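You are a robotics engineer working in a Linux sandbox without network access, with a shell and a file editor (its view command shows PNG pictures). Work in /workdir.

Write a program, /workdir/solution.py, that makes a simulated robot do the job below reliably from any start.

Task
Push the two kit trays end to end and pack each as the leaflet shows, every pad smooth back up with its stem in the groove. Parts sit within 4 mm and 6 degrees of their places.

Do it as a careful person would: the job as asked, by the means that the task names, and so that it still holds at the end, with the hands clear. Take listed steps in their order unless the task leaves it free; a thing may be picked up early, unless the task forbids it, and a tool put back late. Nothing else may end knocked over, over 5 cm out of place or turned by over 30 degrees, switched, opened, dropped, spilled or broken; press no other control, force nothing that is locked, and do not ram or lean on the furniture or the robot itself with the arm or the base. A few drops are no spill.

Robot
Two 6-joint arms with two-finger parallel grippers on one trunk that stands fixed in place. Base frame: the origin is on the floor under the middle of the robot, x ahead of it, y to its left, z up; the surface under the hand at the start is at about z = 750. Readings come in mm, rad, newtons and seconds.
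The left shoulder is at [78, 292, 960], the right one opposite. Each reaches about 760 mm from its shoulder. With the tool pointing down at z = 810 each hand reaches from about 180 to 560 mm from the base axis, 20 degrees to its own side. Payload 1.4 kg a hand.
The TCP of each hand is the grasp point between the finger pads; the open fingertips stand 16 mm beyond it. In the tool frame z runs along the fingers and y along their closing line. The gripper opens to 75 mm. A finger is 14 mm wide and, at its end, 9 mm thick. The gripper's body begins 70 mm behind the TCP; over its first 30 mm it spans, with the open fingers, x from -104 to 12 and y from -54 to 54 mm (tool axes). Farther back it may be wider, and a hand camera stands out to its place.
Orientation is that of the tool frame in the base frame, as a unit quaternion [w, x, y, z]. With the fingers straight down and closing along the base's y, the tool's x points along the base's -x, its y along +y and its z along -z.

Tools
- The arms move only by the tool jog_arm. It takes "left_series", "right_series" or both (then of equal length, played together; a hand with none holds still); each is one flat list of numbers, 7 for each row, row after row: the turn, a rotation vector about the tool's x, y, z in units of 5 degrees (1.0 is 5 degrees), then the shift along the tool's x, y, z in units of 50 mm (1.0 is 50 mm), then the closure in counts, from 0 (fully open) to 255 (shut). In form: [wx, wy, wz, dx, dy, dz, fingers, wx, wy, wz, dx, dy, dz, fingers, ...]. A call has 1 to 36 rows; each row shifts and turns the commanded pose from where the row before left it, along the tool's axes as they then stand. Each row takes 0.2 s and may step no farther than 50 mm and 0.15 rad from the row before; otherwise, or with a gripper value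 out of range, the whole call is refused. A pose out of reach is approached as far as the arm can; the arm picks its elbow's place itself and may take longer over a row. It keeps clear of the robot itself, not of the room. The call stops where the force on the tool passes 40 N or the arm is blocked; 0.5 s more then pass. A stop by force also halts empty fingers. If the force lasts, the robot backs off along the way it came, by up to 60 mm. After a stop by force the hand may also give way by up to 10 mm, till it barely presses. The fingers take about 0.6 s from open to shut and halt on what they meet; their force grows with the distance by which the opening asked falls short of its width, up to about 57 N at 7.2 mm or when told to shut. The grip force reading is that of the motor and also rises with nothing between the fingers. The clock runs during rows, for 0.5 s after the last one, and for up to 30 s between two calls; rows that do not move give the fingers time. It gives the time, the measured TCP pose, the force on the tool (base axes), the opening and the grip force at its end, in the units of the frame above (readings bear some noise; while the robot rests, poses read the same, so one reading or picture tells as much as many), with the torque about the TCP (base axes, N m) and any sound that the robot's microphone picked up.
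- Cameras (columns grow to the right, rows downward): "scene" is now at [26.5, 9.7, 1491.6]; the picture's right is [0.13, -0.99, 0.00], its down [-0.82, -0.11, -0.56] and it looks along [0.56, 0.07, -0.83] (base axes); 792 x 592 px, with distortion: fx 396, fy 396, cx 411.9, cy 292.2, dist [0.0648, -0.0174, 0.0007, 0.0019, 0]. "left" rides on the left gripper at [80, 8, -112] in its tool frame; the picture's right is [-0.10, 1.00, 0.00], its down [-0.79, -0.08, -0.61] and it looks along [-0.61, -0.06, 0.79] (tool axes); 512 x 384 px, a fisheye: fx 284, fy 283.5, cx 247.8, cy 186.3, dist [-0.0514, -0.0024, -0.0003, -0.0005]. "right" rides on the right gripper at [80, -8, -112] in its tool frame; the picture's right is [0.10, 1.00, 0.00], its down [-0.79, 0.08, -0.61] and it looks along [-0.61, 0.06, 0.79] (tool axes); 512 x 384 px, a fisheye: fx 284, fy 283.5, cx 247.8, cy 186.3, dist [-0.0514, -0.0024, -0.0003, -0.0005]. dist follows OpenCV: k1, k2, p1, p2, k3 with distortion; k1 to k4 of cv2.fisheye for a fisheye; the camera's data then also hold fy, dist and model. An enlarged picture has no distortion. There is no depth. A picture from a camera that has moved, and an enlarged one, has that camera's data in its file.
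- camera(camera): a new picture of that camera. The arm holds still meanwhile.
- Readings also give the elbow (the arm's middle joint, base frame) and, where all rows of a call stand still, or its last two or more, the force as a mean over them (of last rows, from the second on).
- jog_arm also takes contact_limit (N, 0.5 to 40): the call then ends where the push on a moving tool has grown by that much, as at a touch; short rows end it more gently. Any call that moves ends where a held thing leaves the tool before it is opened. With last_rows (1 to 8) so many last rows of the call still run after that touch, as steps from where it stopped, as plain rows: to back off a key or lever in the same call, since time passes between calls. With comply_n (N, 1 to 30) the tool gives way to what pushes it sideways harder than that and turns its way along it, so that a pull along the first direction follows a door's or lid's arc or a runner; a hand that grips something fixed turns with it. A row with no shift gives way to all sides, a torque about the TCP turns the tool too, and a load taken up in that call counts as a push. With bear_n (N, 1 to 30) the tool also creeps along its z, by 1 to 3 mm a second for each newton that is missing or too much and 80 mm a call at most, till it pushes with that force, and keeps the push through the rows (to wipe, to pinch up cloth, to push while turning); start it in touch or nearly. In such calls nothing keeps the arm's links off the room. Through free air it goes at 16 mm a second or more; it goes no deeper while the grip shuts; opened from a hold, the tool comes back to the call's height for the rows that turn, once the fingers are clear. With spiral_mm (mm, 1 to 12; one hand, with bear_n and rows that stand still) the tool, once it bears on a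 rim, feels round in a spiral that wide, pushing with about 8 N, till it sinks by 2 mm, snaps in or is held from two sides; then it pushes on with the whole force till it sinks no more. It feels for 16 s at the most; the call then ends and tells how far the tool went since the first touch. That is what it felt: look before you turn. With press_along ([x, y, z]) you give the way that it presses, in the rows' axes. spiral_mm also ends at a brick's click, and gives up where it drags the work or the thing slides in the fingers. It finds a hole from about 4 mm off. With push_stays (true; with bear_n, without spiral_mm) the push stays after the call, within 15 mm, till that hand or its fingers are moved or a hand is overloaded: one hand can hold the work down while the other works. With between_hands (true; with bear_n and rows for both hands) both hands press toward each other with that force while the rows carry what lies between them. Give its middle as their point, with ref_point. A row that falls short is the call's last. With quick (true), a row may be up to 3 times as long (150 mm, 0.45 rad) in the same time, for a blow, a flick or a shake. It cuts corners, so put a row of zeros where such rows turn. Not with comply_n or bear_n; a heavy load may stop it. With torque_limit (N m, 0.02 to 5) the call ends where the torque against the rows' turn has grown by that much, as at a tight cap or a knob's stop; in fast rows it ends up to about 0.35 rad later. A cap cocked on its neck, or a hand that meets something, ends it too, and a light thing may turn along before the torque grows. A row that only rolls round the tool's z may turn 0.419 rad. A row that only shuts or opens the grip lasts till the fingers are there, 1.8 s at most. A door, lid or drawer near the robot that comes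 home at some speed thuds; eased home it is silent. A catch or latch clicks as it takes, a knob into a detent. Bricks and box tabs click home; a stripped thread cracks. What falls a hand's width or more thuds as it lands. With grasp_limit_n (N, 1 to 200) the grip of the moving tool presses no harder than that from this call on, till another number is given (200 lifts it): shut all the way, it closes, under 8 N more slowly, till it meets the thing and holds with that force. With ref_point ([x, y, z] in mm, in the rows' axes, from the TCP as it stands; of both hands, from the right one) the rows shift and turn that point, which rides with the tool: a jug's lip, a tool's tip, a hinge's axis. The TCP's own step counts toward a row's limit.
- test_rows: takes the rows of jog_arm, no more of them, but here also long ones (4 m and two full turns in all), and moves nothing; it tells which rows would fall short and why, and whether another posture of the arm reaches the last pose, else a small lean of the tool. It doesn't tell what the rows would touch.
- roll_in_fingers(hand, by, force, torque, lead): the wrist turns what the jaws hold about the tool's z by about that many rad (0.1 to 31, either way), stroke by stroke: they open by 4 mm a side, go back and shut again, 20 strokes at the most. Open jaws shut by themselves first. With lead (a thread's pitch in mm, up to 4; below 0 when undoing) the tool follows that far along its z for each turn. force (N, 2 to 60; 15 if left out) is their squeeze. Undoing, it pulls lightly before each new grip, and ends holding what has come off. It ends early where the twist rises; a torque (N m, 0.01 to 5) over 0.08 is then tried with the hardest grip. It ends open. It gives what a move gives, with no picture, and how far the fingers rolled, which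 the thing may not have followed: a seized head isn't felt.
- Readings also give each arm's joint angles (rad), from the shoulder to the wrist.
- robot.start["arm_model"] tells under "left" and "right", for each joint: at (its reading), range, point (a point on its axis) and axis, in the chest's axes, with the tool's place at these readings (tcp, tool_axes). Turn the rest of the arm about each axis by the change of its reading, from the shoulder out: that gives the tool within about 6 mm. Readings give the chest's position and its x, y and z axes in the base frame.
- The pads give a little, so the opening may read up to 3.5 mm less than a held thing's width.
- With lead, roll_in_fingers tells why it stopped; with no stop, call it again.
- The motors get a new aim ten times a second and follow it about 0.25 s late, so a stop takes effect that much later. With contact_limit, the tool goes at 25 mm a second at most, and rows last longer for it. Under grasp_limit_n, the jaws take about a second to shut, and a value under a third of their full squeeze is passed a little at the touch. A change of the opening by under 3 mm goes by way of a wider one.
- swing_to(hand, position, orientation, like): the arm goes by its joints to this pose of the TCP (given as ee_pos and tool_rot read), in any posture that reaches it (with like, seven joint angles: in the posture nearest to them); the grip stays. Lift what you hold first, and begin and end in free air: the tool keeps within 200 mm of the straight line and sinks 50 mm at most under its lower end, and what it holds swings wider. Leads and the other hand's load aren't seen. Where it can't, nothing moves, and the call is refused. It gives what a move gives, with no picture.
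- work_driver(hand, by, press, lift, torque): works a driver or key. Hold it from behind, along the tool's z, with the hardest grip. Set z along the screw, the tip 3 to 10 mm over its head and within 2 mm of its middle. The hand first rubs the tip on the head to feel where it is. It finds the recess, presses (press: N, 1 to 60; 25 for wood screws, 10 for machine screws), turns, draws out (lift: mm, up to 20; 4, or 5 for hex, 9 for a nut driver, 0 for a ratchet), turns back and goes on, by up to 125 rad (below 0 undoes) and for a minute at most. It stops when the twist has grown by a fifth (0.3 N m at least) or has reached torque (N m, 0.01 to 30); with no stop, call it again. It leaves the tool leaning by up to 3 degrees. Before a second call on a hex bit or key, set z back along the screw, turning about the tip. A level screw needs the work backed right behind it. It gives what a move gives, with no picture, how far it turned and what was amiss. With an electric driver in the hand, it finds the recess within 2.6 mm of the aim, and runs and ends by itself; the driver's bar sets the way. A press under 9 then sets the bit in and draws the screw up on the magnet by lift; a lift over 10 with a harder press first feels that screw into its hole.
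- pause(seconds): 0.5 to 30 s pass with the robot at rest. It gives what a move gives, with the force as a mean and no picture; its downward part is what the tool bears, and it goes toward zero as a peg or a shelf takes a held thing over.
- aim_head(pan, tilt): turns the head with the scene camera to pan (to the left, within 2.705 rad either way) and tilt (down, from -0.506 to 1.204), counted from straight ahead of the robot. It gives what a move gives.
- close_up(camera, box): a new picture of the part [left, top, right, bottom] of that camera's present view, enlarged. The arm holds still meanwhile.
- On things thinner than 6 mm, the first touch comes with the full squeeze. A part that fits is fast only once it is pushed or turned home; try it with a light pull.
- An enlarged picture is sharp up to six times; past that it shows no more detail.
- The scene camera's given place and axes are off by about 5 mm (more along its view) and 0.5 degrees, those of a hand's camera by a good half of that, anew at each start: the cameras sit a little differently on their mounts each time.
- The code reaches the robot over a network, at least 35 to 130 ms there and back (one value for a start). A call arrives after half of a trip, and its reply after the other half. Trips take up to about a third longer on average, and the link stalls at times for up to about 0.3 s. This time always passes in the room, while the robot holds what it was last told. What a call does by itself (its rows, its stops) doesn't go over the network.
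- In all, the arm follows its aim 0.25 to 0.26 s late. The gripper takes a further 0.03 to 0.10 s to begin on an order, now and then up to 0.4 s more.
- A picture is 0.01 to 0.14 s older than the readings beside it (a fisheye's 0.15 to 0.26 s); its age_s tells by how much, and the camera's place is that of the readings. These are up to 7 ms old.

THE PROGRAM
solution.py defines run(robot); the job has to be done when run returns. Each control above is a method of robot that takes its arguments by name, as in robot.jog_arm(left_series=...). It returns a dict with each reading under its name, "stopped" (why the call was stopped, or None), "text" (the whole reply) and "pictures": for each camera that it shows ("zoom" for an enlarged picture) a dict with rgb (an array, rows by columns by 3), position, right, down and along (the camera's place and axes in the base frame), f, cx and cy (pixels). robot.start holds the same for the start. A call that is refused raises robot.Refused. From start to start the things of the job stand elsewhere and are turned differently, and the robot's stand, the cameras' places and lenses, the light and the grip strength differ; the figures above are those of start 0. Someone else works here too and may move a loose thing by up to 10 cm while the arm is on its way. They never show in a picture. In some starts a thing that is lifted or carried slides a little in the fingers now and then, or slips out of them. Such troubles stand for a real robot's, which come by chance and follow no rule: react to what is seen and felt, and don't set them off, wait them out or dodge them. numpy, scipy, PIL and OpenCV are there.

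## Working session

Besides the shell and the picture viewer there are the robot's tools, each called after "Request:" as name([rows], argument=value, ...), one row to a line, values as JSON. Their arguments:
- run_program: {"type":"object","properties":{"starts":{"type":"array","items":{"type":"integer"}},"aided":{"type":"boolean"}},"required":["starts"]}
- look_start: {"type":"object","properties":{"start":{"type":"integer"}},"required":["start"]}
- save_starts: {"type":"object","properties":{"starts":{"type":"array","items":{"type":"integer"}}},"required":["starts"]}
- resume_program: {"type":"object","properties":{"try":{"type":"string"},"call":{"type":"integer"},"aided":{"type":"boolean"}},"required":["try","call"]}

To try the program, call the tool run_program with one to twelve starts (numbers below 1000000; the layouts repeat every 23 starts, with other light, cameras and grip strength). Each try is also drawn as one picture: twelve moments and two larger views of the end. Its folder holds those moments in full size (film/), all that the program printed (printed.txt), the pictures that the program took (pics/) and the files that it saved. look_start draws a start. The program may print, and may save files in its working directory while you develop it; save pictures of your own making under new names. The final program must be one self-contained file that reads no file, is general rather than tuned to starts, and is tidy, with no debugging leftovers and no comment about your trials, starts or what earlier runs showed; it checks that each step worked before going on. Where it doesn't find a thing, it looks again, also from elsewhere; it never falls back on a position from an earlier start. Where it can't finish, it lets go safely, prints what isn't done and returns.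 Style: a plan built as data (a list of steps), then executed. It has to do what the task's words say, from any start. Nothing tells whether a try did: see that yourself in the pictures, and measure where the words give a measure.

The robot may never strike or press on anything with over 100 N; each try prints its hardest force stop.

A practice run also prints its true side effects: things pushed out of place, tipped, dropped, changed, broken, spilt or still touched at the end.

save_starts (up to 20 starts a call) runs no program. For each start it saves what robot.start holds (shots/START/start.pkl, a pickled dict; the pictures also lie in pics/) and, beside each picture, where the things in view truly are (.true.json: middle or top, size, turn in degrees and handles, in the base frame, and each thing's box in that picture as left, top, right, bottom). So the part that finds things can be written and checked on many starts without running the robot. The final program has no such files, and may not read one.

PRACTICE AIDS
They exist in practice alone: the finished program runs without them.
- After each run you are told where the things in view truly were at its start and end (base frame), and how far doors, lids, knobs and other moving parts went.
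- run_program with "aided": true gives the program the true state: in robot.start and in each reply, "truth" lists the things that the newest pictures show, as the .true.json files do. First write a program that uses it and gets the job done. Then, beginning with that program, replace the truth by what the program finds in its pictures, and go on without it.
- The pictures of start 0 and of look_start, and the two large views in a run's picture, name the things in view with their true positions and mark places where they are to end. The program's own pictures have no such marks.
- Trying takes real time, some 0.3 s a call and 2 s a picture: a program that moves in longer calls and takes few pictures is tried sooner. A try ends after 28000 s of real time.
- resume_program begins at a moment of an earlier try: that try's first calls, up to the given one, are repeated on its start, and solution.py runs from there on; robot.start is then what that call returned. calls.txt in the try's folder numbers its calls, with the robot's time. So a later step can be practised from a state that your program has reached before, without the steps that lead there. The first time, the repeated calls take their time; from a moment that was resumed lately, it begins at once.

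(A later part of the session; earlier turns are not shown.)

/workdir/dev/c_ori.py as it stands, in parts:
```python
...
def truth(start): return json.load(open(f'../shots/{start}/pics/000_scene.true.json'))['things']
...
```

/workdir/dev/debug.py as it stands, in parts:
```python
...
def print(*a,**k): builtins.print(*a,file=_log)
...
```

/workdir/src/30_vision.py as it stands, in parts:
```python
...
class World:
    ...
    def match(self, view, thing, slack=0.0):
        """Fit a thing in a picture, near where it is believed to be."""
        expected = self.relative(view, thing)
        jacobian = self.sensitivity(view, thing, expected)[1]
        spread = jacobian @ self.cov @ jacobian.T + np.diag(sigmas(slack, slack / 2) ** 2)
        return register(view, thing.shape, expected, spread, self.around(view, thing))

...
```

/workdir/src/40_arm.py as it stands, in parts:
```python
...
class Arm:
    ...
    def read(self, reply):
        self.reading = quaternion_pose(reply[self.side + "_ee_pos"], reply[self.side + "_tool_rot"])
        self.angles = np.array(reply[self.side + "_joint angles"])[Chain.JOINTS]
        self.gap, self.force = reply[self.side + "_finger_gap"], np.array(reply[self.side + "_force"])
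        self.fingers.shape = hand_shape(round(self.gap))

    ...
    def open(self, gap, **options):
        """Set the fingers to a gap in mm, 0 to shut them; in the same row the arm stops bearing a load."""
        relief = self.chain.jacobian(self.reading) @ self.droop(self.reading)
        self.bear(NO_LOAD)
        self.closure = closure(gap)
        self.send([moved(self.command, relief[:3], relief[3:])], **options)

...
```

```bash
cd /workdir; python dev/sum.py 082 full | cut -c1-220; n=$(grep -n "== 7 " runs/082_start75/log.txt | cut -d: -f1); m=$(grep -n "== 8 " runs/082_start75/log.txt | cut -d: -f1); sed -n ${n},${m}p runs/082_start75/log.txt | grep -v " tray " | cut -c1-170
```

```text
74 n10 pos -2,0,0 y-1 e95|lin 0,0,0 y-1 e17|pad 1,1,0 y0 e8|pou 0,2,2 y-2 e43|cab 2,-1,0 y-2 e33|pos -2,3,0 y-1 e95|lin 1,0,0 y0 e17|pad 0,0,0 y0 e8|pou 0,2,2 y-1 e41|cab 2,0,0 y0 e33 long 19:95
75 n10 pos -2,0,0 y-1 e95|lin -2,-2,0 y-1 e17|pad -2,7,6 y5 e20|pou -1,0,2 y1 e45|cab 1,-2,0 y1 e33|pos -2,0,0 y0 e95|lin -1,0,0 y0 e17|pad 1,2,0 y0 e8|pou -1,0,2 y-2 e43|cab 2,0,0 y-1 e32 long 2:87 13:92
76 n10 pos 0,0,0 y0 e95|lin 0,1,0 y0 e16|pad 2,2,0 y0 e8|pou 1,-1,2 y0 e42|cab 0,-2,0 y4 e34|pos -2,0,0 y0 e95|lin 0,0,0 y1 e16|pad 0,0,0 y0 e8|pou 1,1,2 y1 e46|cab -1,1,0 y1 e33 long
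     10 pouch 1 is not where it was x2
77 n10 pos -1,-1,0 y-1 e95|lin -1,0,0 y0 e17|pad 1,1,0 y1 e8|pou 2,0,2 y0 e45|cab 0,0,0 y3 e34|pos -2,3,0 y-1 e95|lin 0,1,0 y0 e17|pad 0,-1,0 y-1 e8|pou 0,0,2 y0 e44|cab 2,-1,0 y0 e33 long
78 n10 pos -2,1,0 y-1 e95|lin -1,-2,0 y0 e17|pad 0,-1,0 y0 e8|pou 0,1,2 y0 e43|cab 1,-2,0 y2 e33|pos 0,0,0 y-1 e95|lin -1,-2,0 y0 e17|pad -1,0,0 y0 e8|pou 0,2,2 y0 e45|cab 2,0,0 y0 e33 long
     2 tray 1 is not where it was
79 n10 pos -2,0,0 y0 e95|lin -1,3,0 y0 e17|pad 1,0,0 y0 e8|pou 1,0,2 y-3 e42|cab 2,1,0 y0 e33|pos -2,3,0 y-1 e95|lin 0,1,0 y0 e17|pad 2,2,0 y1 e8|pou 0,1,2 y0 e46|cab 0,-1,0 y0 e33 long 2:88 14:86
     2 tray 2 is not where it was; 14 did not get to its place x3
81 n10 pos -2,1,0 y0 e95|lin 0,0,0 y0 e17|pad 1,1,0 y0 e8|pou 0,2,2 y0 e42|cab 1,-2,0 y2 e33|pos -2,0,0 y0 e95|lin 0,0,0 y0 e17|pad 0,1,0 y1 e8|pou 1,2,2 y0 e46|cab -1,-1,0 y3 e33 long 5:91
     10 pouch 1 is not properly between the fingers (0 m; 14 cable 1 is not where it was
82 n10 pos -1,2,0 y-1 e95|lin -1,-2,0 y-1 e17|pad 0,0,0 y0 e8|pou -1,0,2 y2 e43|cab 2,-2,0 y0 e33|pos -2,0,0 y-1 e95|lin 0,-2,0 y1 e17|pad 1,-1,0 y0 e8|pou 0,-2,2 y2 e45|cab 1,0,0 y0 e33 long 5:114
83 n10 pos 1,0,0 y-1 e95|lin -1,0,0 y0 e17|pad 1,-1,0 y0 e8|pou 1,-2,2 y1 e45|cab 0,0,1 y1 e34|pos -1,-1,0 y-1 e95|lin 1,1,0 y0 e17|pad 1,1,0 y0 e8|pou 0,0,2 y1 e43|cab 0,-1,0 y0 e33 long
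84 n10 pos 0,0,0 y0 e95|lin -1,-2,0 y0 e17|pad 0,1,0 y1 e8|pou 0,-1,2 y0 e44|cab 2,0,0 y0 e33|pos -2,0,0 y-1 e95|lin -2,0,0 y0 e17|pad 1,1,0 y0 e8|pou -1,3,2 y0 e44|cab 0,-1,0 y2 e34 long 19:105
     10 the fingers do not get round pouch 1
85 n10 pos -2,0,0 y-1 e95|lin 0,-2,0 y-1 e17|pad 2,0,0 y-1 e8|pou 0,0,2 y0 e43|cab 2,-1,0 y1 e33|pos 1,2,0 y0 e95|lin -1,0,0 y0 e17|pad 1,-1,0 y1 e8|pou 1,0,0 y1 e48|cab 1,-1,0 y1 e33 long
     4 was stopped (stopped in row 4 (right hand): the ; 13 cable 1 is not where it was
86 n10 pos -2,-1,0 y0 e95|lin -1,0,0 y0 e16|pad 0,1,0 y0 e8|pou 0,-2,2 y0 e42|cab 0,-1,0 y3 e34|pos 0,1,0 y1 e95|lin 0,3,0 y0 e17|pad 1,0,0 y0 e8|pou 1,-1,2 y1 e43|cab 1,2,0 y2 e33 long 2:87 9:97 13:95
 pick pad 2 left room 18 at [398.0, 325.0, 783.7, -0.7, 0.1, 4.4] grip [-64.4, 0.0, 19.9, 0.0, -30.0, 0.0]
  v118 l pad 2: True 0.69/0.74 L348 d=[-0.8, 1.6, -2.6, 0.7, 0.1, 0.1]
  v119 l pad 2: True 0.73/0.72 L297 d=[-0.5, 0.3, -0.0, 0.2, 0.0, 0.0]
  settle l x1 [0.9, -0.2, -0.8, 0.1, -0.3, -0.0]
  settle l x2 [-0.2, 0.4, 0.1, 0.2, -0.1, 0.0]
  open 0: gap 7.6 force 50.0 hand moved [0.2, 0.1, 0.0, -0.1, -0.0, -0.0]
  lifted gap 7.6 F [-0.2  0.1 -3.3] lead [  9.6   0.2 -12.4  -0.3   6.2   7.9] bias [ 7.1  7.6 -4.7 -4.   0.5  4.7] band [4.  8.9 8.6 4.4 6.3 4.7]
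  v120 l pad 2: True 0.94 L243 d=[0.2, -0.4, -0.1, -0.2, 0.3, -0.4]
  v121 s pad 2: None 0.00 L0 d=[0.0, 0.0, 0.0, 0.0, 0.0, 0.0]
    belief pad true [  0. -29. 147.] belief err [ 0.3 -0.9 -0.9] yaw -91.0 tilt 6 z [136. 158.]
  settle l x1 [-1.6, 0.5, 0.9, 0.1, 0.2, -0.2]
  v122 l pad 2: True 0.85 L243 d=[-0.3, -0.2, 0.2, 0.1, -0.1, -0.1]
  v123 s pad 2: None 0.00 L0 d=[0.0, 0.0, 0.0, 0.0, 0.0, 0.0]
    belief pad true [  0. -28. 123.] belief err [-0.8 -1.  -0.1] yaw -90.0 tilt 6 z [112. 135.]
  settle l x1 [-0.9, 0.5, 0.8, -0.2, 0.1, -0.0]
  settle l x2 [1.0, -0.9, 0.2, -0.2, -0.2, -0.0]
  press l x3 [1.7, -1.7, 2.4, -0.5, -0.6, 0.0] F [0.3 0.4 2.2]
  press l x3 [-0.9, -1.0, 1.5, -0.3, 0.1, -0.1] F [-1.7 -0.1  3.9]
  press l x2 [0.7, -0.0, 1.7, -0.2, -0.1, 0.0] F [-3.8  3.4  1.9]
  release at [2.3, -0.4, 3.5, -0.2, 3.1, 0.0] F [-3.8  3.4  1.9]
    before pad true [  5. -29. 105.] belief err [ 0.5  0.8 -1.9] yaw -90.0 tilt 2 z [ 99. 112.]
  MOVED call 316 kit charging pad [391.  81. 855.] -> [391.  81. 849.] yaw -90.0 tilt 0 z [845.0, 853.0]
    after pad true [  5. -29.  99.] belief err [-2.   1.2  0. ] yaw -90.0 tilt 0 z [ 95. 103.]
  open 12: gap 12.7 force 0.2 hand moved [0.1, 0.6, -1.9, 0.2, -0.0, 0.1]
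    after pad true [  4. -29.  99.] belief err [-1.   1.2  0. ] yaw -90.0 tilt 0 z [ 95. 103.]
  open 0: gap 0.0 force 38.7 hand moved [0.1, -0.1, 0.1, 0.0, 0.0, -0.1]
    after pad true [  4. -29.  99.] belief err [-1.   1.2  0. ] yaw -90.0 tilt 0 z [ 95. 103.]
  open 13: gap 13.0 force 0.0 hand moved [0.1, -0.1, 0.1, 0.0, -0.0, -0.0]
  settle l x1 [0.1, -0.5, -1.0, -0.1, -0.2, -0.2]
 COAX pad l X54 drag 0,0 h -0.1 true 1,-1,0 e8 y0
  settle l x1 [-0.8, 0.4, -0.1, -0.0, -0.1, 0.1]
 COAX pad l X-11 drag 0,0 h 0.2 true 1,-1,0 e8 y0
  v126 l pad 2: False 0.63/0.50 L180 d=[2.6, -1.1, 0.1, -0.1, -0.0, 0.5]
  v127 s pad 2: None 0.63 L57 d=[0.0, -1.6, -0.0, 0.0, -0.0, 0.3]
 MISFIT pad inf [-0.1, 0.0, -0.0, -0.0, -0.0, -0.0] true 1,-1,0 e8 y0
  settle l x1 [-0.3, 0.8, -0.4, 0.1, 0.1, -0.0]
 COAX pad l X14 drag 0,0 h 0.0 true 1,-1,0 e8 y0
  v129 l pad 2: True 0.44/0.68 L219 d=[1.6, -2.3, 0.9, 0.9, -0.2, 1.7]
  v130 s pad 2: False 0.52/0.52 L63 d=[-0.1, 0.6, 0.2, -0.3, 0.1, -0.3]
 MISFIT pad 0.45 [1.6, -2.3, 0.8, 0.9, -0.2, 1.7] true 1,-1,0 e8 y0
    packed pad true [  5. -29.  99.] belief err [-0.4 -1.5  0.8] yaw -90.0 tilt 0 z [ 95. 103.]
```

```bash
cd /workdir; grep -n "MOVED.*pad\|^== " runs/082_start75/log.txt | cut -c1-170 | tail -24; n=$(grep -n "== 13 " runs/082_start75/log.txt | cut -d: -f1); m=$(grep -n "== 14 " runs/082_start75/log.txt | cut -d: -f1); sed -n ${n},${m}p runs/082_start75/log.txt | grep -v " tray \| s cable" | cut -c1-170
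```

```text
35:== 2 push the trays end to end call 42 t 50 real 130
131:== 3 pack a post into the left tray call 129 t 152 real 317 ROW [-0.4 -0.5  0.1]
179:== 4 pack a post into the right tray call 173 t 202 real 415 ROW [ 0.2 -0.6  0. ]
222:== 5 pack a link into the left tray call 215 t 251 real 498 ROW [ 2.  -0.9  0.3]
264:== 6 pack a link into the right tray call 252 t 312 real 584 ROW [ 0.4 -0.7  0.2]
306:== 7 pack a pad into the left tray call 285 t 354 real 656 ROW [-1.7 -0.7 -0.1]
334:  MOVED call 316 kit charging pad [391.  81. 855.] -> [391.  81. 849.] yaw -90.0 tilt 0 z [845.0, 853.0]
362:== 8 pack a pad into the right tray call 350 t 426 real 803 ROW [-1.5 -0.7 -0. ]
409:== 9 pack a pouch into the left tray call 404 t 500 real 921 ROW [-1.7 -0.8 -0. ]
436:  MOVED call 436 kit charging pad [391.  81. 849.] -> [388.  85. 856.] yaw -86.0 tilt 10 z [843.0, 870.0]
442:== 10 pack a pouch into the right tray call 440 t 550 real 1026 ROW [-1.7 -0.6 -0. ]
475:== 11 steady the left pouch call 469 t 592 real 1107 ROW [-1.4 -0.8 -0. ]
483:== 12 steady the right pouch call 489 t 616 real 1160 ROW [-1.2 -0.9  0. ]
496:== 13 pack a cable into the left tray call 520 t 653 real 1234 ROW [-1.2 -0.9  0. ]
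587:== 14 pack a cable into the right tray call 612 t 773 real 1477 ROW [-0.9  0.6  0.2]
629:== 11 steady the left pouch call 644 t 810 real 1558 ROW [-0.6  0.5  0.3]
642:== 12 steady the right pouch call 677 t 852 real 1639 ROW [-0.5  0.5  0.3]
646:== 17 check that the trays still stand end to end call 685 t 866 real 1663 ROW [-0.5  0.5  0.3]
649:== 18 straighten the left pouch call 687 t 872 real 1668 ROW [-0.6  0.8  0.3]
653:== 19 straighten the right pouch call 694 t 880 real 1685 ROW [-0.5  0.8  0.3]
661:== 20 check the trays once more call 714 t 906 real 1729 ROW [-0.5  0.7  0.3]
664:== 21 check the left pouch call 716 t 912 real 1735 ROW [-0.5  0.4  0.4]
668:== 22 check the right pouch call 723 t 920 real 1751 ROW [-0.4  0.4  0.4]
682:== end call 735 t 940 real 1779
 pick cable 2 right room 18 at [425.8, -432.0, 756.0, -0.2, 0.4, 94.2] grip [1.1, 0.5, 19.4, 0.0, -10.0, 0.0]
  v177 r cable 2: True 0.88 L320 d=[2.8, 1.3, 1.7, -0.2, -0.6, 0.1]
  v178 r cable 2: True 0.87 L310 d=[0.5, 0.2, 0.5, -0.2, 0.1, -0.1]
  settle r x2 [-0.9, -0.3, -0.7, 0.3, 0.3, -0.2]
  settle r x2 [-1.1, 0.2, -1.5, -0.1, 0.4, 0.0]
  open 0: gap 17.3 force 24.2 hand moved [-0.1, 0.4, 0.0, 0.1, -0.1, -0.1]
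  lifted gap 17.3 F [ 0.8 -0.6 -2.2] lead [ -0.9 -13.   -0.9   0.5  -2.4  -2.2] bias [-3.7 -0.8  4.5 -5.9  4.6 -4.6] band [ 4.5 12.3  6.9  4.3  6.7  5.1]
  v179 r cable 2: True 0.64/0.66 L88 d=[1.0, 0.1, 0.8, -0.0, -1.0, -0.1]
    belief cable true [ 15. -26. 151.] belief err [-0.   0.2  1.7] yaw -1.0 tilt 0 z [143. 160.]
  settle r x1 [-1.8, -0.3, -1.5, 0.1, 0.4, 0.1]
  v181 r cable 2: True 0.59/0.61 L88 d=[-0.1, -0.0, 0.1, 0.0, 0.1, -0.0]
    belief cable true [ 12. -26. 123.] belief err [-0.3 -0.3  1.5] yaw 0.0 tilt 1 z [114. 132.]
  settle r x4 [1.2, 0.1, 0.4, 0.1, -0.1, -0.0]
  settle r x1 [-0.4, 0.4, -1.6, 0.0, -0.0, 0.1]
  press r x1 [0.4, -0.2, 1.6, -0.1, 0.0, -0.1] F [-0.2 -0.3  3. ]
  release at [0.4, -0.2, 3.1, -0.1, 0.0, -0.1] F [-0.2 -0.3  3. ]
    before cable true [ 14. -27. 112.] belief err [-0.1 -0.2  1.1] yaw -1.0 tilt 1 z [103. 121.]
    after cable true [ 14. -27. 112.] belief err [-0.5  0.  -2. ] yaw -1.0 tilt 0 z [103. 120.]
  open 22: gap 22.0 force 0.0 hand moved [-0.7, -0.2, -3.2, 0.0, 0.2, 0.0]
 pick cable 2 left room 20 at [394.4, -150.3, 853.2, 0.0, 0.1, 0.0] grip [-6.4, 1.7, 19.5, -3.9, -35.0, 1.2]
  v183 l cable 2: True 0.73 L146 d=[3.9, -0.5, 2.3, 0.2, -1.5, 0.1]
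  v184 l cable 2: True 0.54/0.70 L154 d=[-0.1, 1.7, 1.5, -0.1, 0.3, 0.1]
  settle l x1 [-0.4, 1.2, -0.6, 0.1, -0.1, -0.1]
  settle l x3 [-0.0, -0.5, -1.0, 0.0, 0.1, -0.1]
  open 0: gap 18.2 force 22.2 hand moved [-0.6, 0.9, -1.6, 0.4, 0.1, -0.1]
  lifted gap 18.2 F [-3.2  4.8 -1.8] lead [ -3.4  17.6 -27.3  12.7  -7.   -7.2] bias [ -1.9   2.7 -13.3   7.8  -2.2  -3.8] band [ 3.6 14.7 10.   2.8  5.8  4.8]
  v185 l cable 2: True 0.74 L160 d=[-1.1, 0.3, 0.2, 0.2, 3.5, -0.6]
    belief cable true [ 11.  86. 152.] belief err [ 1.9  0.1 -0.5] yaw -2.0 tilt 12 z [133. 170.]
  settle l x1 [-0.6, 1.6, -1.6, 0.3, 0.7, 0.1]
  v187 l cable 2: True 0.65 L160 d=[-0.1, -0.0, 0.2, -0.0, 0.1, -0.1]
    belief cable true [ 13.  90. 124.] belief err [ 2.3 -0.5  0.2] yaw 0.0 tilt 10 z [108. 140.]
  settle l x2 [1.1, -0.0, 1.5, -0.2, -0.3, 0.2]
  settle l x1 [-0.3, 0.0, -0.1, 0.2, 0.1, -0.1]
  press l x1 [-1.4, 0.4, 0.4, 0.1, 0.2, -0.1] F [-0.4  0.7  0.9]
  v189 l cable 2: True 0.69 L160 d=[-0.2, 0.0, -0.1, 0.1, 0.1, 0.0]
    belief cable true [ 12.  87. 109.] belief err [ 2.2  0.1 -0.6] yaw -1.0 tilt 9 z [ 93. 125.]
  release at [-5.1, -1.7, 30.0, 0.2, 0.2, 0.0] F [-0.4  0.7  0.9]
    before cable true [ 12.  87. 109.] belief err [ 2.2  0.1 -0.6] yaw -1.0 tilt 9 z [ 93. 125.]
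  MOVED call 576 kit cable bundle [398. 198. 859.] -> [402. 196. 827.] yaw 3.0 tilt 11 z [810.0, 844.0]
    after cable true [16. 85. 77.] belief err [-2.2  3.8  1. ] yaw 3.0 tilt 11 z [60. 94.]
  open 23: gap 22.2 force 0.1 hand moved [0.4, -0.4, 0.2, -0.2, -0.1, -0.3]
  v192 l cable 2: True 0.74 L230 d=[2.0, -3.3, 0.5, 0.4, -0.2, 3.5]
 MISFIT cable 1.14 [2.7, -3.4, 0.1, 0.2, -0.2, 3.4] true 0,-3,0 e34 y3
  settle l x1 [-0.6, 0.3, 1.5, 0.1, -0.1, 0.2]
 COAX cable l X-5 drag 0,9 h 0.3 true 0,-3,0 e34 y2
  v195 l cable 2: True 0.72 L228 d=[3.0, -3.3, 0.6, 0.3, 0.4, 3.0]
 MISFIT cable 1.12 [2.9, -3.4, 0.5, 0.1, 0.3, 3.0] true 0,-3,0 e34 y2
  settle l x1 [-1.0, -0.1, 1.0, 0.0, 0.1, 0.2]
 COAX cable l X-5 drag 0,10 h -0.1 true 1,-3,0 e34 y2
  v198 l cable 2: True 0.74 L230 d=[3.2, -3.5, 0.7, 0.6, 0.4, 2.7]
 MISFIT cable 1.14 [2.9, -3.4, 0.8, 0.5, 0.5, 2.6] true 1,-3,0 e34 y2
  settle l x1 [-0.7, -0.2, -1.9, -0.1, 0.3, 0.3]
 COAX cable l X-5 drag 0,11 h -0.2 true 1,-2,0 e34 y1
  v201 l cable 2: True 0.73 L228 d=[3.2, -2.5, 0.6, 0.5, 0.4, 1.9]
 MISFIT cable 0.86 [3.1, -2.6, 0.5, 0.1, 0.4, 1.9] true 1,-2,0 e34 y1
    packed cable true [17. 86. 77.] belief err [-0.1  0.2  0.9] yaw 1.0 tilt 10 z [60. 94.]
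```

```bash
cd /workdir; sed -n 409,442p runs/082_start75/log.txt | cut -c1-170; awk '$1>=424 && $1<=440' runs/082_start75/moves.txt | cut -c1-30,70-170; python - <<'EOF'
import json
for l in open('/workdir/runs/082_start75/truth.jsonl'):
    n,t,T,h=json.loads(l)
    if 425<=n<=442: print(n,[(x[0][4:10],x[1],x[2],x[3]) for x in T if x[1][1]>0 and x[1][1]<150 and ('pad' in x[0] or 'pouch' in x[0] or 'link' in x[0])])
EOF
ls runs/082_start75/v14*.jpg runs/082_start75/v15*.jpg | tr '\n' ' ' | sed 's/runs.082_start75.//g'
```

```text
== 9 pack a pouch into the left tray call 404 t 500 real 921 ROW [-1.7 -0.8 -0. ]
  v142 s tray 2: True 0.93 L752 d=[-0.0, 0.1, -0.0, 0.0, 0.0, 0.0]
  v142 s tray 1: True 0.96 L752 d=[0.0, -0.0, -0.0, 0.0, -0.0, 0.0]
 pick pouch 2 right room 22 at [523.5, -438.5, 756.0, 0.1, -0.3, -88.8] grip [29.6, 0.0, 41.0, 0.0, -5.0, 0.0]
  v143 r pouch 2: True 0.66 L88 d=[-0.2, 1.7, 0.0, 0.1, -0.1, -0.1]
  v144 r pouch 2: True 0.64/0.61 L83 d=[0.1, -0.0, 0.1, 0.0, -0.0, 0.0]
  settle r x1 [-0.7, -1.0, -0.6, -0.0, 0.1, -0.1]
  settle r x1 [-0.9, 0.8, -0.3, 0.2, 0.2, -0.2]
  open 0: gap 4.4 force 42.6 hand moved [0.3, -0.5, -1.6, -0.1, -0.1, 0.2]
  lifted gap 4.4 F [-0.9  1.1 -2.7] lead [ -0.7 -23.6  -6.3   3.    2.6  -3. ] bias [ 2.5 -7.   5.6 -5.7  0.5 -1.3] band [ 2.8 12.7 10.3  7.8  5.1  4.7]
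  v145 r pouch 2: True 0.63/0.64 L70 d=[0.3, 0.2, 0.3, 0.1, 0.1, -0.1]
  v145 r tray 1: True 0.96 L616 d=[-1.1, 0.2, 0.5, 0.1, 0.1, 0.1]
  v146 s pouch 2: None 0.00 L0 d=[0.0, 0.0, 0.0, 0.0, 0.0, 0.0]
  v146 s tray 1: True 0.97 L688 d=[-0.0, -0.0, -0.0, 0.0, 0.0, 0.0]
    belief pouch true [-20. -76. 148.] belief err [-2.1 -1.2  1.3] yaw -1.0 tilt 91 z [131. 165.]
  settle r x1 [1.1, 0.7, 0.6, 0.4, -0.3, 0.0]
  v147 r pouch 2: True 0.71 L69 d=[0.3, 0.0, 0.1, 0.0, -0.0, -0.0]
  v147 r tray 1: True 0.92 L616 d=[-0.2, 0.6, 0.7, 0.1, -0.0, -0.0]
  v148 s pouch 2: None 0.00 L0 d=[0.0, 0.0, 0.0, 0.0, 0.0, 0.0]
  v148 s tray 1: True 0.96 L620 d=[0.0, -0.0, -0.0, 0.0, 0.0, 0.0]
    belief pouch true [-23. -75. 121.] belief err [-1.7 -1.   1.4] yaw 0.0 tilt 91 z [104. 138.]
  settle r x1 [0.3, 0.2, 1.6, 0.1, -0.0, 0.0]
  settle r x6 [0.3, 0.8, 3.4, 0.3, -0.4, 0.0]
  settle r x3 [-0.7, -0.7, -2.1, -0.2, 0.2, 0.1]
  press r x2 [0.8, -0.3, 0.8, 0.1, -0.3, -0.2] F [3.6 2.6 1.8]
  press r x3 [2.8, 0.1, 1.8, 0.3, -0.6, -0.3] F [4.2 1.3 5.3]
  release at [1.0, 1.1, 6.8, 0.3, 1.4, -0.4] F [4.2 1.3 5.3]
  MOVED call 436 kit charging pad [391.  81. 849.] -> [388.  85. 856.] yaw -86.0 tilt 10 z [843.0, 870.0]
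    before pouch true [-24. -76.  91.] belief err [-3.2  0.4  0.5] yaw 0.0 tilt 90 z [ 70. 112.]
    after pouch true [-27. -76.  86.] belief err [-0.1 -0.7 -1.5] yaw 0.0 tilt 89 z [ 61. 111.]
  open 9: gap 9.3 force 0.1 hand moved [-0.4, 0.4, 0.6, 0.1, -0.1, 0.1]
 PACKED pouch 2 off [0.0, 0.0, 0.0, 0.0, 0.0, 0.0] tray [381.8, 111.7, 750.4, 0.1, 0.1, 0.1]
    packed pouch true [-27. -76.  86.] belief err [-0.1 -0.7 -1.5] yaw 0.0 tilt 90 z [ 60. 112.]
== 10 pack a pouch into the right tray call 440 t 550 real 1026 ROW [-1.7 -0.6 -0. ]
424 t530.7 r rows 2 q [0.77, 05.9, 36.6, 893.8] gap 4.4 F [3.1, 2.1, 7.3] 
425 t531.7 r rows 2 q [0.77, 05.6, 36.0, 891.1] gap 4.4 F [-1.8, -2.0, 4.7] 
426 t532.7 r rows 2 q [0.77, 06.2, 36.3, 892.0] gap 4.4 F [-1.3, -0.5, 5.0] 
427 t533.7 r rows 2 q [0.77, 05.6, 36.3, 890.6] gap 4.4 F [3.0, 2.5, 8.0] 
428 t535.1 r rows 3 q [0.77, 0.1, 32.1, 870.0] gap 4.4 F [-0.2, -0.6, 3.0] 
429 t536.1 r rows 2 q [0.77, 0.9, 32.5, 871.4] gap 4.4 F [-1.0, -2.4, -0.4] 
430 t537.1 r rows 2 q [0.77, 04.6, 34.7, 875.0] gap 4.4 F [-1.2, -2.6, -1.4] 
431 t540.5 r rows 14 q [0.8, 05, 35.3, 871.6] gap 4.4 F [4.3, 2.7, 2.3] 
432 t541.5 r rows 2 q [0.8, 0..6, 35.4, 871.9] gap 4.4 F [3.6, 2.6, 1.8] 
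433 t542.7 r rows 3 q [0.81, 01.2, 35.8, 871.7] gap 4.4 F [4.3, 3.0, 5.0] 
434 t543.7 r rows 2 q [0.81, 01.3, 36.0, 870.6] gap 4.4 F [0.0, -0.9, 2.7] 
435 t544.7 r rows 2 q [0.81, 01.1, 36.2, 870.9] gap 4.4 F [4.2, 1.3, 5.3] 
437 t546.4 r rows 2 q [0.81, 00.7, 36.6, 871.5] gap 9.3 F [3.2, 1.3, 3.0] 
439 t548.1 r rows 5 q [0.81, 0.8, 38.4, 889.9] gap 9.4 F [1.8, 0.7, 0.2] 
440 t549.5 r rows 4 q [0.81, 06, 38.9, 946.0] gap 74.8 F [-4.3, -5.6, -1.8] 
436 [('link a', [430.0, 68.0, 832.0], -90.0, 0), ('chargi', [388.0, 85.0, 856.0], -86.0, 10), ('screw ', [362.0, 34.0, 841.0], 0.0, 90)]
438 [('link a', [430.0, 68.0, 832.0], -90.0, 0), ('chargi', [388.0, 89.0, 857.0], -85.0, 11), ('screw ', [359.0, 34.0, 836.0], 0.0, 89)]
442 [('link a', [430.0, 68.0, 832.0], -90.0, 0), ('chargi', [388.0, 90.0, 855.0], -85.0, 6), ('screw ', [359.0, 34.0, 836.0], 0.0, 90)]
v140.jpg v141.jpg v142.jpg v143.jpg v144.jpg v145.jpg v146.jpg v147.jpg v148.jpg v149.jpg v150.jpg v151.jpg v152.jpg v153.jpg v154.jpg v155.jpg v156.jpg v157.jpg v158.jpg v159.jpg 
```

```bash
cd /workdir; cat > dev/pb.py <<'EOF'
import sys,glob,re
for run in sys.argv[1:]:
  for d in sorted(glob.glob('/workdir/runs/%s_start*'%run)):
    L=open(d+'/log.txt').read().split('\n'); step=-1; out=[]; held=False
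    for l in L:
        if re.match(r'== \d',l): step=int(l.split()[1]); held=False
        if step>=9 and 'MOVED' in l and ('pad' in l or 'link' in l or 'post' in l): out.append(f'#{step} '+l[8:110])
        if step in(9,10):
            m=re.match(r'    belief pouch true \[(.*?)\]',l)
            if m: y=float(m.group(1).split()[1])+76.7; held=True
            m=re.match(r'  settle \w x(\d+) \[(.*?)\]',l)
            if m and held and (float(m.group(2).split(',')[2])>2.6 and int(m.group(1))>2): out.append(f'#{step} y{y:.1f} x{m.group(1)} dy{m.group(2).split(",")[1]} z{m.group(2).split(",")[2]}')
    if out: print(d[-11:],' | '.join(out))
EOF
python dev/pb.py 076 077 078 079 081 082 | cut -c1-250
```

```text
077_start36 #9 y0.7 x6 dy -0.2 z 3.0 | #9 y0.7 x5 dy 1.5 z 9.9 | #10 y0.7 x5 dy 0.5 z 8.9
077_start39 #9 call 492 kit link arm [ 468. -130.  832.] -> [ 474. -131.  832.] yaw -93.0 tilt 0 z [824.0, 840.0] | #9 call 492 kit post [422. -84. 805.] -> [428. -85. 805.] yaw -4.0 tilt 90 z [758.0, 852.0] | #9 call 492 kit charging pad [ 428. -117
077_start41 #9 y-3.3 x3 dy 0.5 z 2.8 | #10 y2.7 x7 dy -0.4 z 2.8 | #10 y2.7 x5 dy 0.0 z 10.5
077_start44 #9 y3.1 x5 dy 2.4 z 8.8 | #14 call 699 kit post [424. -83. 804.] -> [424. -90. 805.] yaw -1.0 tilt 90 z [757.0, 852.0] | #14 call 699 kit link arm [ 469. -130.  831.] -> [ 469. -136.  832.] yaw -91.0 tilt 0 z [823.0, 840.0]
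077_start46 #9 y1.1 x5 dy 1.1 z 5.6 | #10 y-0.9 x9 dy 0.3 z 3.6 | #10 y-0.9 x5 dy 0.1 z 9.0
077_start49 #9 y0.7 x8 dy 1.0 z 3.2 | #9 y0.7 x5 dy 1.8 z 11.1
079_start47 #10 y-1.3 x9 dy 0.8 z 3.8 | #10 y-1.3 x5 dy 2.1 z 12.4
079_start54 #10 y-0.8 x5 dy 1.9 z 7.7
079_start55 #9 y1.7 x8 dy 0.8 z 3.7 | #9 y1.7 x5 dy 2.3 z 10.9
079_start56 #10 call 469 kit charging pad [ 449. -121.  854.] -> [ 448. -117.  849.] yaw -88.0 tilt 0 z [845.0, 853.0]
079_start57 #9 y1.3 x5 dy 0.9 z 4.7 | #10 call 514 kit charging pad [ 386. -195.  855.] -> [ 385. -194.  849.] yaw -91.0 tilt 0 z [845.0, 853.0]
079_start60 #9 y2.1 x5 dy 2.3 z 5.3
081_start63 #9 y0.7 x7 dy 0.8 z 2.9 | #9 y0.7 x5 dy 0.5 z 10.5
081_start64 #9 y0.7 x5 dy 0.7 z 2.9 | #9 y0.7 x5 dy -0.2 z 10.2
081_start66 #9 y-0.2 x6 dy 0.9 z 3.5 | #9 y-0.2 x5 dy 0.4 z 11.7
081_start68 #10 y0.3 x5 dy -0.6 z 3.0
081_start69 #9 y-0.3 x6 dy 0.0 z 3.0 | #9 y-0.3 x5 dy 1.1 z 11.8 | #10 y-1.3 x5 dy 1.9 z 9.9
081_start70 #9 y2.7 x7 dy 0.5 z 3.6
081_start71 #10 y-2.1 x5 dy 0.3 z 5.8
081_start72 #9 y1.9 x9 dy 1.7 z 4.4 | #9 y1.9 x5 dy 2.1 z 12.3
081_start73 #9 y0.7 x6 dy 1.2 z 3.3 | #10 y-0.3 x5 dy 0.5 z 4.4
082_start74 #10 y1.3 x9 dy 0.1 z 2.9 | #10 y1.3 x5 dy 1.3 z 9.2
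082_start75 #9 y1.7 x6 dy 0.8 z 3.4 | #9 call 436 kit charging pad [391.  81. 849.] -> [388.  85. 856.] yaw -86.0 tilt 10 z [843.0, 870.0]
082_start77 #9 y2.0 x5 dy 0.8 z 9.0
082_start79 #9 y2.1 x7 dy 0.2 z 3.9
082_start83 #10 y-0.7 x8 dy 1.0 z 2.9 | #10 y-0.7 x5 dy 1.0 z 10.9
082_start86 #9 y0.4 x5 dy 0.8 z 9.6 | #10 y-1.2 x7 dy 0.5 z 3.0 | #10 y-1.2 x5 dy 2.0 z 10.4
```

```bash
cd /workdir; n=$(grep -n "== 4 " runs/082_start85/log.txt | cut -d: -f1); sed -n $n,$((n+42))p runs/082_start85/log.txt | grep -v " tray " | cut -c1-230; grep -n "admit post" runs/082_start85/log.txt
```

```text
 pick post 2 right room 16 at [606.8, -95.2, 799.4, 0.6, 2.3, 0.7] grip [-3.8, 44.9, 38.9, 0.0, -38.0, 0.0]
  v68 r post 2: True 0.74 L798 d=[-1.8, -0.1, 4.2, -0.3, 0.3, -0.4]
  v69 r post 2: True 0.82 L705 d=[-0.6, -2.5, 1.7, -0.1, 0.1, -0.3]
  settle r x1 [-1.3, -0.2, -0.0, -0.1, -0.1, 0.1]
  settle r x3 [0.2, 0.8, -0.2, 0.0, -0.0, 0.0]
  open 0: gap 24.7 force 55.2 hand moved [0.0, 0.2, 0.4, 0.3, -0.1, 0.1]
  STOPPED stopped in row 4 (right hand): the held thing left the tool; the commanded pose is now the measured one
  REPLY 158 stopped in row 4 (right hand) the held thing left the tool; the commanded pose is now the measured one
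pack a post into the right tray: the right arm was stopped (stopped in row 4 (right hand): the held thing left the tool; the commanded pose is now the measured one)
  MOVED call 160 kit post [618. -95. 804.] -> [616. -87. 806.] yaw 179.0 tilt 90 z [753.0, 858.0]
  v72 admit post 2 True [604.0, -87.5, 799.7, 0.2, 0.9, -1.0]
VISION wrong post 2 20 180
  v73 s pad 1: True 0.89 L390 d=[0.1, 0.1, -0.2, -0.0, -0.1, -0.0]
  v73 s pad 2: True 0.87 L387 d=[0.2, 0.1, -0.2, -0.0, 0.0, 0.0]
  v74 s link 1: True 0.97 L274 d=[0.0, -0.0, -0.1, 0.1, -0.0, 0.0]
  v74 s link 2: True 0.99 L274 d=[-0.0, 0.0, -0.0, 0.1, -0.0, 0.0]
  v75 s cable 1: True 0.72 L294 d=[-0.0, -0.1, 0.0, 0.1, 0.0, -0.0]
  v75 s cable 2: True 0.72 L290 d=[0.0, 0.0, 0.0, 0.0, -0.0, -0.0]
  v76 s pouch 1: True 0.99 L86 d=[-0.0, 0.2, 0.0, 0.4, -0.0, -0.1]
  v76 s pouch 2: True 0.99 L86 d=[0.0, 0.2, 0.0, 0.3, -0.0, -0.0]
 pick post 2 right room 17 at [604.0, -87.5, 799.7, 0.2, 0.9, -1.0] grip [-3.8, 44.9, 38.9, 0.0, -38.0, 0.0]
  v78 r post 2: True 0.68 L711 d=[-1.0, -0.2, 1.7, -0.1, 0.1, -0.2]
  v79 r post 2: True 0.71 L672 d=[-1.0, -1.9, 1.2, 0.1, -0.3, -0.3]
  settle r x3 [-2.1, 0.2, -1.1, -0.2, 0.3, 0.1]
  settle r x2 [1.3, -0.8, -0.2, 0.0, -0.2, -0.2]
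  open 0: gap 24.4 force 55.0 hand moved [-0.5, 0.4, 0.1, 0.0, 0.4, 0.4]
  lifted gap 24.4 F [-5.1 -2.  -4.9] lead [ -2.8  -8.    1.9 -14.8  -3.4   4.3] bias [-0.7  6.6  7.5 -5.9  3.  -0.2] band [ 3.7 15.5  8.5  2.6  7.1  5.7]
  v80 r post 2: True 0.92 L597 d=[-1.8, 0.1, 0.9, 0.4, -0.2, 0.2]
    belief post true [ -2.   1. 183.] belief err [-2.9 -0.3 -1.7] yaw -180.0 tilt 90 z [129. 237.]
  settle r x1 [-0.4, -0.0, 0.0, -0.2, -0.3, -0.1]
  v82 r post 2: True 0.91 L636 d=[0.2, -0.1, 0.1, -0.0, -0.0, 0.1]
    belief post true [  0.   2. 158.] belief err [-3.3  0.  -1.9] yaw 177.0 tilt 90 z [103. 213.]
4:  v5 admit post 1 True [611.3, 148.0, 800.1, -0.1, 2.3, 0.1]
5:  v6 admit post 2 True [612.5, -98.4, 799.4, 0.5, 2.1, 0.5]
166:  v72 admit post 2 True [604.0, -87.5, 799.7, 0.2, 0.9, -1.0]
```

```bash
cd /workdir; n=$(grep -n "== 14 " runs/082_start79/log.txt | cut -d: -f1); sed -n $n,$((n+95))p runs/082_start79/log.txt | grep -v " tray \| s cable" | cut -c1-170
```

```text
 pick cable 2 right room 8 at [518.7, -346.4, 756.0, 0.5, -0.4, -86.7] grip [-4.9, 0.5, 19.8, 0.0, -30.0, 0.0]
  v207 r cable 2: True 0.75 L306 d=[-0.0, -1.4, 0.4, 0.1, 0.0, -0.0]
  v208 r cable 2: True 0.75 L302 d=[0.0, -0.8, 0.2, -0.1, 0.0, 0.0]
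  settle r x5 [0.7, 12.0, 1.6, 4.0, -0.1, 0.2]
pack a cable into the right tray: the right hand did not get to its place
 pick cable 2 right room 8 at [518.3, -346.2, 756.3, 0.8, -0.5, -86.6] grip [-4.9, 0.5, 19.8, 0.0, -30.0, 0.0]
  v212 r cable 2: True 0.77 L304 d=[0.0, -1.0, 0.3, 0.0, -0.0, -0.1]
  v213 r cable 2: True 0.74 L298 d=[-0.0, -0.8, 0.2, -0.0, -0.0, 0.0]
  settle r x5 [-1.4, 11.0, 1.5, 3.5, 0.4, 0.3]
pack a cable into the right tray: the right hand did not get to its place
 pick cable 2 right room 4 at [518.1, -346.2, 756.5, 0.8, -0.5, -86.7] grip [-1.9, 0.5, 19.8, 0.0, -20.0, 0.0]
  v217 r cable 2: True 0.79 L308 d=[-0.3, -1.3, -0.0, -0.2, -0.0, -0.1]
  v218 r cable 2: True 0.74 L310 d=[-0.1, -0.9, -0.1, -0.1, 0.0, 0.0]
  settle r x1 [-0.9, -0.2, -0.0, -0.0, -0.0, -0.1]
  settle r x3 [1.1, -0.3, 0.3, -0.1, -0.2, 0.1]
  open 0: gap 17.1 force 21.7 hand moved [0.0, 0.0, 0.0, 0.0, 0.0, 0.0]
  lifted gap 17.1 F [-0.7  0.7 -1.5] lead [ -5.5 -14.8 -17.6  12.4   0.8 -10.1] bias [ -2.1   1.5 -11.6   8.3   1.4  -4.2] band [ 4.2 14.8  7.8  2.7  5.9  4.8]
  v219 r cable 2: True 0.62/0.69 L186 d=[1.6, -0.2, 1.6, -0.2, -1.0, 0.4]
    belief cable true [ 18.5  87.7 148. ] belief err [-0.3  0.4  2.2] yaw 0.0 tilt 6 z [135. 162.]
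  settle r x7 [-2.5, -2.0, -3.4, -0.6, 0.6, 0.1]
pack a cable into the right tray: the right hand did not get to its place
  v222 r cable 2: True 0.68 L186 d=[0.2, -0.0, -0.0, -0.0, -0.3, 0.0]
    belief cable true [ 17.5  85.7 146. ] belief err [-0.2 -0.1  1.5] yaw 0.0 tilt 7 z [131. 160.]
  settle r x6 [-2.0, -1.8, -2.8, -0.5, 0.7, -0.1]
  v224 r cable 2: True 0.56/0.59 L156 d=[0.1, -0.1, 0.3, 0.1, 0.2, -0.0]
    belief cable true [ 12.5  85.8 120. ] belief err [ 0.5 -0.4  2.5] yaw 0.0 tilt 12 z [103. 138.]
  settle r x5 [-1.6, -0.2, -1.5, -0.2, 0.2, 0.1]
  settle r x8 [0.9, 0.6, -2.0, 0.2, -0.1, -0.1]
  press r x1 [-1.1, 0.0, 0.1, 0.1, -0.0, 0.1] F [2.7 1.6 1.3]
  v226 r cable 2: True 0.55/0.59 L150 d=[0.0, -0.1, -0.4, -0.0, -0.9, -0.1]
    belief cable true [ 15.5  87.7 106. ] belief err [-0.6 -0.8  2.2] yaw 0.0 tilt 11 z [ 89. 123.]
  release at [-4.3, -1.9, 29.9, -0.1, -0.9, -0.0] F [2.7 1.6 1.3]
    before cable true [ 15.5  87.7 106. ] belief err [-0.6 -0.8  2.2] yaw 0.0 tilt 11 z [ 89. 123.]
  MOVED call 693 kit cable bundle [457.  -1. 856.] -> [458.  -2. 827.] yaw 2.0 tilt 11 z [811.0, 844.0]
    after cable true [16.5 86.7 77. ] belief err [-2.7  2.1  1. ] yaw 1.0 tilt 11 z [61. 94.]
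  open 22: gap 21.1 force 0.1 hand moved [-0.1, -1.1, -0.3, -0.1, 0.2, -0.0]
  v229 r cable 2: True 0.77 L240 d=[3.5, -1.3, 0.5, -0.3, 0.9, 1.0]
 MISFIT cable 0.44 [3.5, -1.3, 0.5, -0.3, 0.9, 1.0] true 1,-1,0 e33 y1
    packed cable true [16.5 86.7 77. ] belief err [0.9 0.8 0.8] yaw 1.0 tilt 11 z [61. 94.]
== 11 steady the left pouch call 699 t 860 real 1659 ROW [-0.2 -1.8 -0.2]
 GAUGE l 0,-0,0 p10.7 y-3 l0 s0.53 true 1,0,2 p11 y-3 l1
== 12 steady the right pouch call 707 t 874 real 1680 ROW [-0.2 -1.8 -0.2]
 GAUGE r 1,-0,-1 p33.4 y-1 l-1 s0.50 true -0,0,2 p34 y0 l0
  settle r x4 [0.7, 0.4, 0.8, -0.0, -0.1, 0.1]
 GAUGE r 0,0,0 p11.6 y-1 l-0 s0.51 true -0,1,2 p15 y0 l0
== 17 check that the trays still stand end to end call 731 t 906 real 1738 ROW [-0.2 -1.8 -0.2]
== 18 straighten the left pouch call 733 t 912 real 1744 ROW [-0.4 -1.7 -0.2]
 GAUGE l -0,-1,0 p10.0 y-4 l-1 s0.52 true 1,0,2 p11 y-3 l1
== 19 straighten the right pouch call 740 t 920 real 1760 ROW [-0.4 -1.7 -0.2]
 GAUGE r 0,-0,-0 p13.7 y-1 l-1 s0.54 true -0,1,2 p15 y0 l0
== 20 check the trays once more call 748 t 934 real 1781 ROW [-0.3 -1.7 -0.2]
```

```bash
cd /workdir/dev; cat mock.py | head -60 | cut -c1-200; nproc; time (seq 0 22 | xargs -P 8 -I{} python mock.py {} 2>&1 | sort -n | sed 's/skip //g; s/ p//g' | cut -c1-200 > /tmp/mock_a.txt); cat /tmp/mock_a.txt
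```

```text
"""kinematic mock: perfect vision, ideal joints"""
from S import *
import sys,traceback
G=globals()
def things_of(n):
    out=[]
    for f in glob.glob(f'/workdir/shots/{n}/pics/*.true.json'):
        for t in json.load(open(f))['things']:
            if not any(u['name']==t['name'] and u['centre']==t['centre'] for u in out): out.append(t)
    return out
MID={'tray':(0,0,51),'post':(7.5,0,1),'link':(0,0,8),'pad':(-11,0,4),'pouch':(0,0,15),'cable':(3.5,1.7,8.5)}
NAME={'tray':'kit tray','post':'kit post','link':'kit link arm','pad':'kit charging pad','pouch':'kit screw pouch','cable':'kit cable bundle'}
def frame(kind,t):
    h=t['yaw']+(90 if kind in('tray','link','pad') else 0)
    f=flat(*t['centre'],h)@pose(-np.array(MID[kind],float)); f[2,3]=KINDS[kind].heights[0]; return f
class Robot:
    class Refused(Exception): pass
    def __init__(s,n): s.start=pickle.load(open(f'/workdir/shots/{n}/start.pkl','rb')); s.T=things_of(n); s.rows=0; s.calls=0; s.low=[]
    def aim_head(s,**k): pass
    def camera(s,camera): return s.start
LOG=[]
def send(self,commands,**o):
    r=self.robot; r.rows+=len(commands)+1; r.calls+=1
    for c in commands:
        sp=self.chain.posture(c)[1]
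        if sp<-3: LOG.append(f'path short {self.side} {sp:.0f} at {c[:3,3].round()}'); break
    self.command=self.reading=commands[-1]; self.angles=self.chain.posture(self.reading)[0]
    self.gap=75*(1-self.closure/255)
    if 'grasp_limit_n' in o: self.gap=WIDTH[0]-.5 if WIDTH[0]!=0 else 5
    elif self.closure>254 and any(t.holder is self and t.kind for t in self.world.things): self.gap=WIDTH[0]-.5
WIDTH=[0]
Arm.send=send; Arm.droop=lambda s,r:np.zeros(6); Friction.lead=lambda s,w:np.zeros(6); Friction.learn=lambda *a:None; Friction.way=lambda s,l:np.zeros(6)
Sight.look=lambda s,arm,*things:[True]*len(things)
def find(s,things,*a,**k):
    kind=things[0].kind
    for th,t in zip(things,[t for t in s.robot.T if t['name']==NAME[kind.name]]): s.world.put(th,frame(kind.name,t),kind.spread)
    return [t for t in things if t.frame is None]
Sight.find=find
_pick=pick_up; _push=push
def pick_up(bench,part,grip,*a):
    WIDTH[0]=PACKING[part.kind.name].width
    LOG.append(f'{part.kind.name}:{grip.arm.side[0]}{grip.room:.0f}/{-to_six(grip.hold@inverse(DOWN)@about("z",0))[4]/DEG:.0f}'); return _pick(bench,part,grip,*a)
def push(*a):
    LOG.append('p'); return _push(*a)
_gp=gauge_pouch; _n=[0]
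def gauge_pouch(*a):
    WIDTH[0]=6; p=_gp(*a); _n[0]+=1; return p if _n[0]%2 else 13
import S; S.gauge_pouch=gauge_pouch; S.pick_up=pick_up; S.push=push
def one(n,hook=None):
    LOG.clear(); r=Robot(n); b=Bench(r)
    for i,st in enumerate(PLAN):
        if hook: hook(b,i)
        try: st.action(b,*st.arguments)
        except AttributeError: LOG.append('skip'); continue
        except Trouble as e:
            tb=traceback.extract_tb(sys.exc_info()[2]); LOG.append(f'\n   FAIL {st.what}: {e} @'+'>'.join(f'{f.name}:{f.lineno}' for f in tb[1:-1])+'\n')
            if i<3: break
            for t in b.world.things[:]:
                if t.holder and t.kind: b.world.drop(t); b.packed[t]=b.trays[st.arguments[-1]]
            b.use(None)
2
0 calls 283 rows 2462ost:l17/38ost:l6/40 link:r7/27 link:r37/12ad:l32/30ad:l15/30ouch:r16/20ouch:r15/20 cable:r17/15 cable:l17/35 cable:r6/20 skip
1 calls 264 rows 2231ost:l23/38ost:r23/38 link:r8/20 link:r16/12ad:l28/30ad:l13/30ouch:r22/10ouch:r17/15 cable:r20/30 cable:l29/20 cable:r54/20 skip
2 calls 295 rows 2380ost:l27/38ost:r17/38 link:r15/4 link:r22/12 link:r27/12ad:l13/6ad:l18/45ouch:r20/20ouch:r12/20 cable:r24/20 cable:l29/20 cable:r72/20 skip
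3 calls 304 rows 2569ost:l23/38ost:r27/38 link:r13/8 link:r13/24 link:r32/12ad:l42/30ad:l16/45ouch:r11/20ouch:r15/20 cable:r18/30 cable:l29/20 cable:r39/20 skip
4 calls 303 rows 2652ost:l23/38ost:r21/38 link:r22/24 link:l26/20 link:r39/12ad:l32/30ad:l21/35ouch:r8/20ouch:r13/10 cable:r10/20 cable:l10/35 cable:r23/25 skip
5 calls 271 rows 2237ost:l22/30ost:r22/30 link:r11/8 link:r16/12ad:l21/12ad:l14/30ouch:r28/-0ouch:r12/20 cable:r24/20 cable:l29/20 cable:r93/20 skip
6 calls 281 rows 2362ost:l23/38ost:r31/38 link:r20/20 link:r27/12ad:l19/30ad:l17/40ouch:r17/5ouch:r13/15 cable:r14/10 cable:l14/35 cable:r68/20 skip
7 calls 283 rows 2295ost:l22/30ost:r22/30 link:r18/-0 link:r28/12 link:r14/12ad:l21/12ad:l15/30ouch:r31/-0ouch:r14/15 cable:r29/20 cable:l29/20 cable:r31/20 skip
8 calls 296 rows 2557ost:l23/38ost:r24/38 link:r22/16 link:r15/12ad:l28/30ad:l21/40ouch:r15/15ouch:r12/20 cable:r20/20 cable:l20/35 cable:r79/20 skip
9 calls 276 rows 2352ost:l17/38ost:r17/38 link:r15/24 link:r34/12ad:l13/24ad:l28/30ouch:r26/15ouch:r16/10 cable:r16/20 cable:l19/30 cable:r13/20 skip
10 calls 270 rows 2363ost:l23/38ost:r21/38 link:r4/31 link:r49/12ad:l47/30ad:l19/35ouch:r9/20ouch:r16/15 cable:r16/20 cable:l21/35 cable:r6/20 skip
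11 calls 282 rows 2324ost:l27/38ost:r17/38 link:r13/12 link:r25/12ad:l21/12ad:l17/45ouch:r16/20ouch:r14/15 cable:r24/20 cable:l29/20 cable:r66/20 skip
12 calls 277 rows 2275ost:l22/30ost:r22/30 link:r14/-0 link:l28/12 link:r15/8ad:l21/12ad:l33/30ouch:r26/-0ouch:r17/5 cable:r18/20 cable:l29/20 cable:r88/20 skip
13 calls 289 rows 2343ost:l23/38ost:r31/38 link:r13/8 link:l13/24 link:r33/12ad:l73/30ad:l23/50ouch:r11/20ouch:r16/20 cable:r25/35 cable:l29/20 cable:r27/20 skip
14 calls 291 rows 2526ost:l23/38ost:r31/38 link:r14/24 link:r32/12ad:l21/12ad:l34/30ouch:r20/15ouch:r17/15 cable:r24/20 cable:l24/30 cable:r40/20 skip
15 calls 289 rows 2344ost:l22/30ost:r22/30 link:r18/4 link:l42/12 link:r15/4ad:l21/12ad:l48/30ouch:r13/-0ouch:r14/-0 cable:r17/20 cable:l17/20 cable:r76/20 skip
16 calls 270 rows 2351ost:l23/38ost:r21/38 link:r10/31 link:r51/12ad:l64/30ad:l18/35ouch:r9/20ouch:r16/10 cable:r21/20 cable:l21/35 cable:r16/25 skip
17 calls 270 rows 2352ost:l23/38ost:r21/38 link:r10/31 link:r51/12ad:l63/30ad:l18/35ouch:r9/20ouch:r16/10 cable:r21/20 cable:l21/35 cable:r23/25 skip
18 calls 291 rows 2619ost:l17/38ost:r7/40 link:r20/35 link:r17/12ad:l45/30ad:l19/35ouch:r9/20ouch:r17/-0 cable:r22/5 cable:l22/35 cable:r18/35 skip
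19 calls 290 rows 2500ost:l23/38ost:r21/38 link:r23/24 link:l42/12 link:r40/12ad:l52/30ad:l13/35ouch:r17/20ouch:r13/20 cable:r19/20 cable:l19/35 cable:r26/25 skip
20 calls 265 rows 2230ost:l23/38ost:r23/38 link:r10/20 link:r15/12ad:l21/30ad:l14/30ouch:r22/10ouch:r15/20 cable:r20/30 cable:l29/20 cable:r53/20 skip
21 calls 297 rows 2599ost:l23/38ost:r21/38 link:r23/31 link:r21/12ad:l58/30ad:l14/30ouch:r19/20ouch:r13/5 cable:r17/20 cable:l17/35 cable:r19/20 skip
22 calls 283 rows 2378ost:l23/38ost:r31/38 link:r13/8 link:l13/24 link:r35/12ad:l44/30ad:l22/50ouch:r13/20ouch:r18/20 cable:r25/35 cable:l29/20 cable:r24/20 skip
real	1m39.924s
user	3m16.615s
sys	0m1.161s
```

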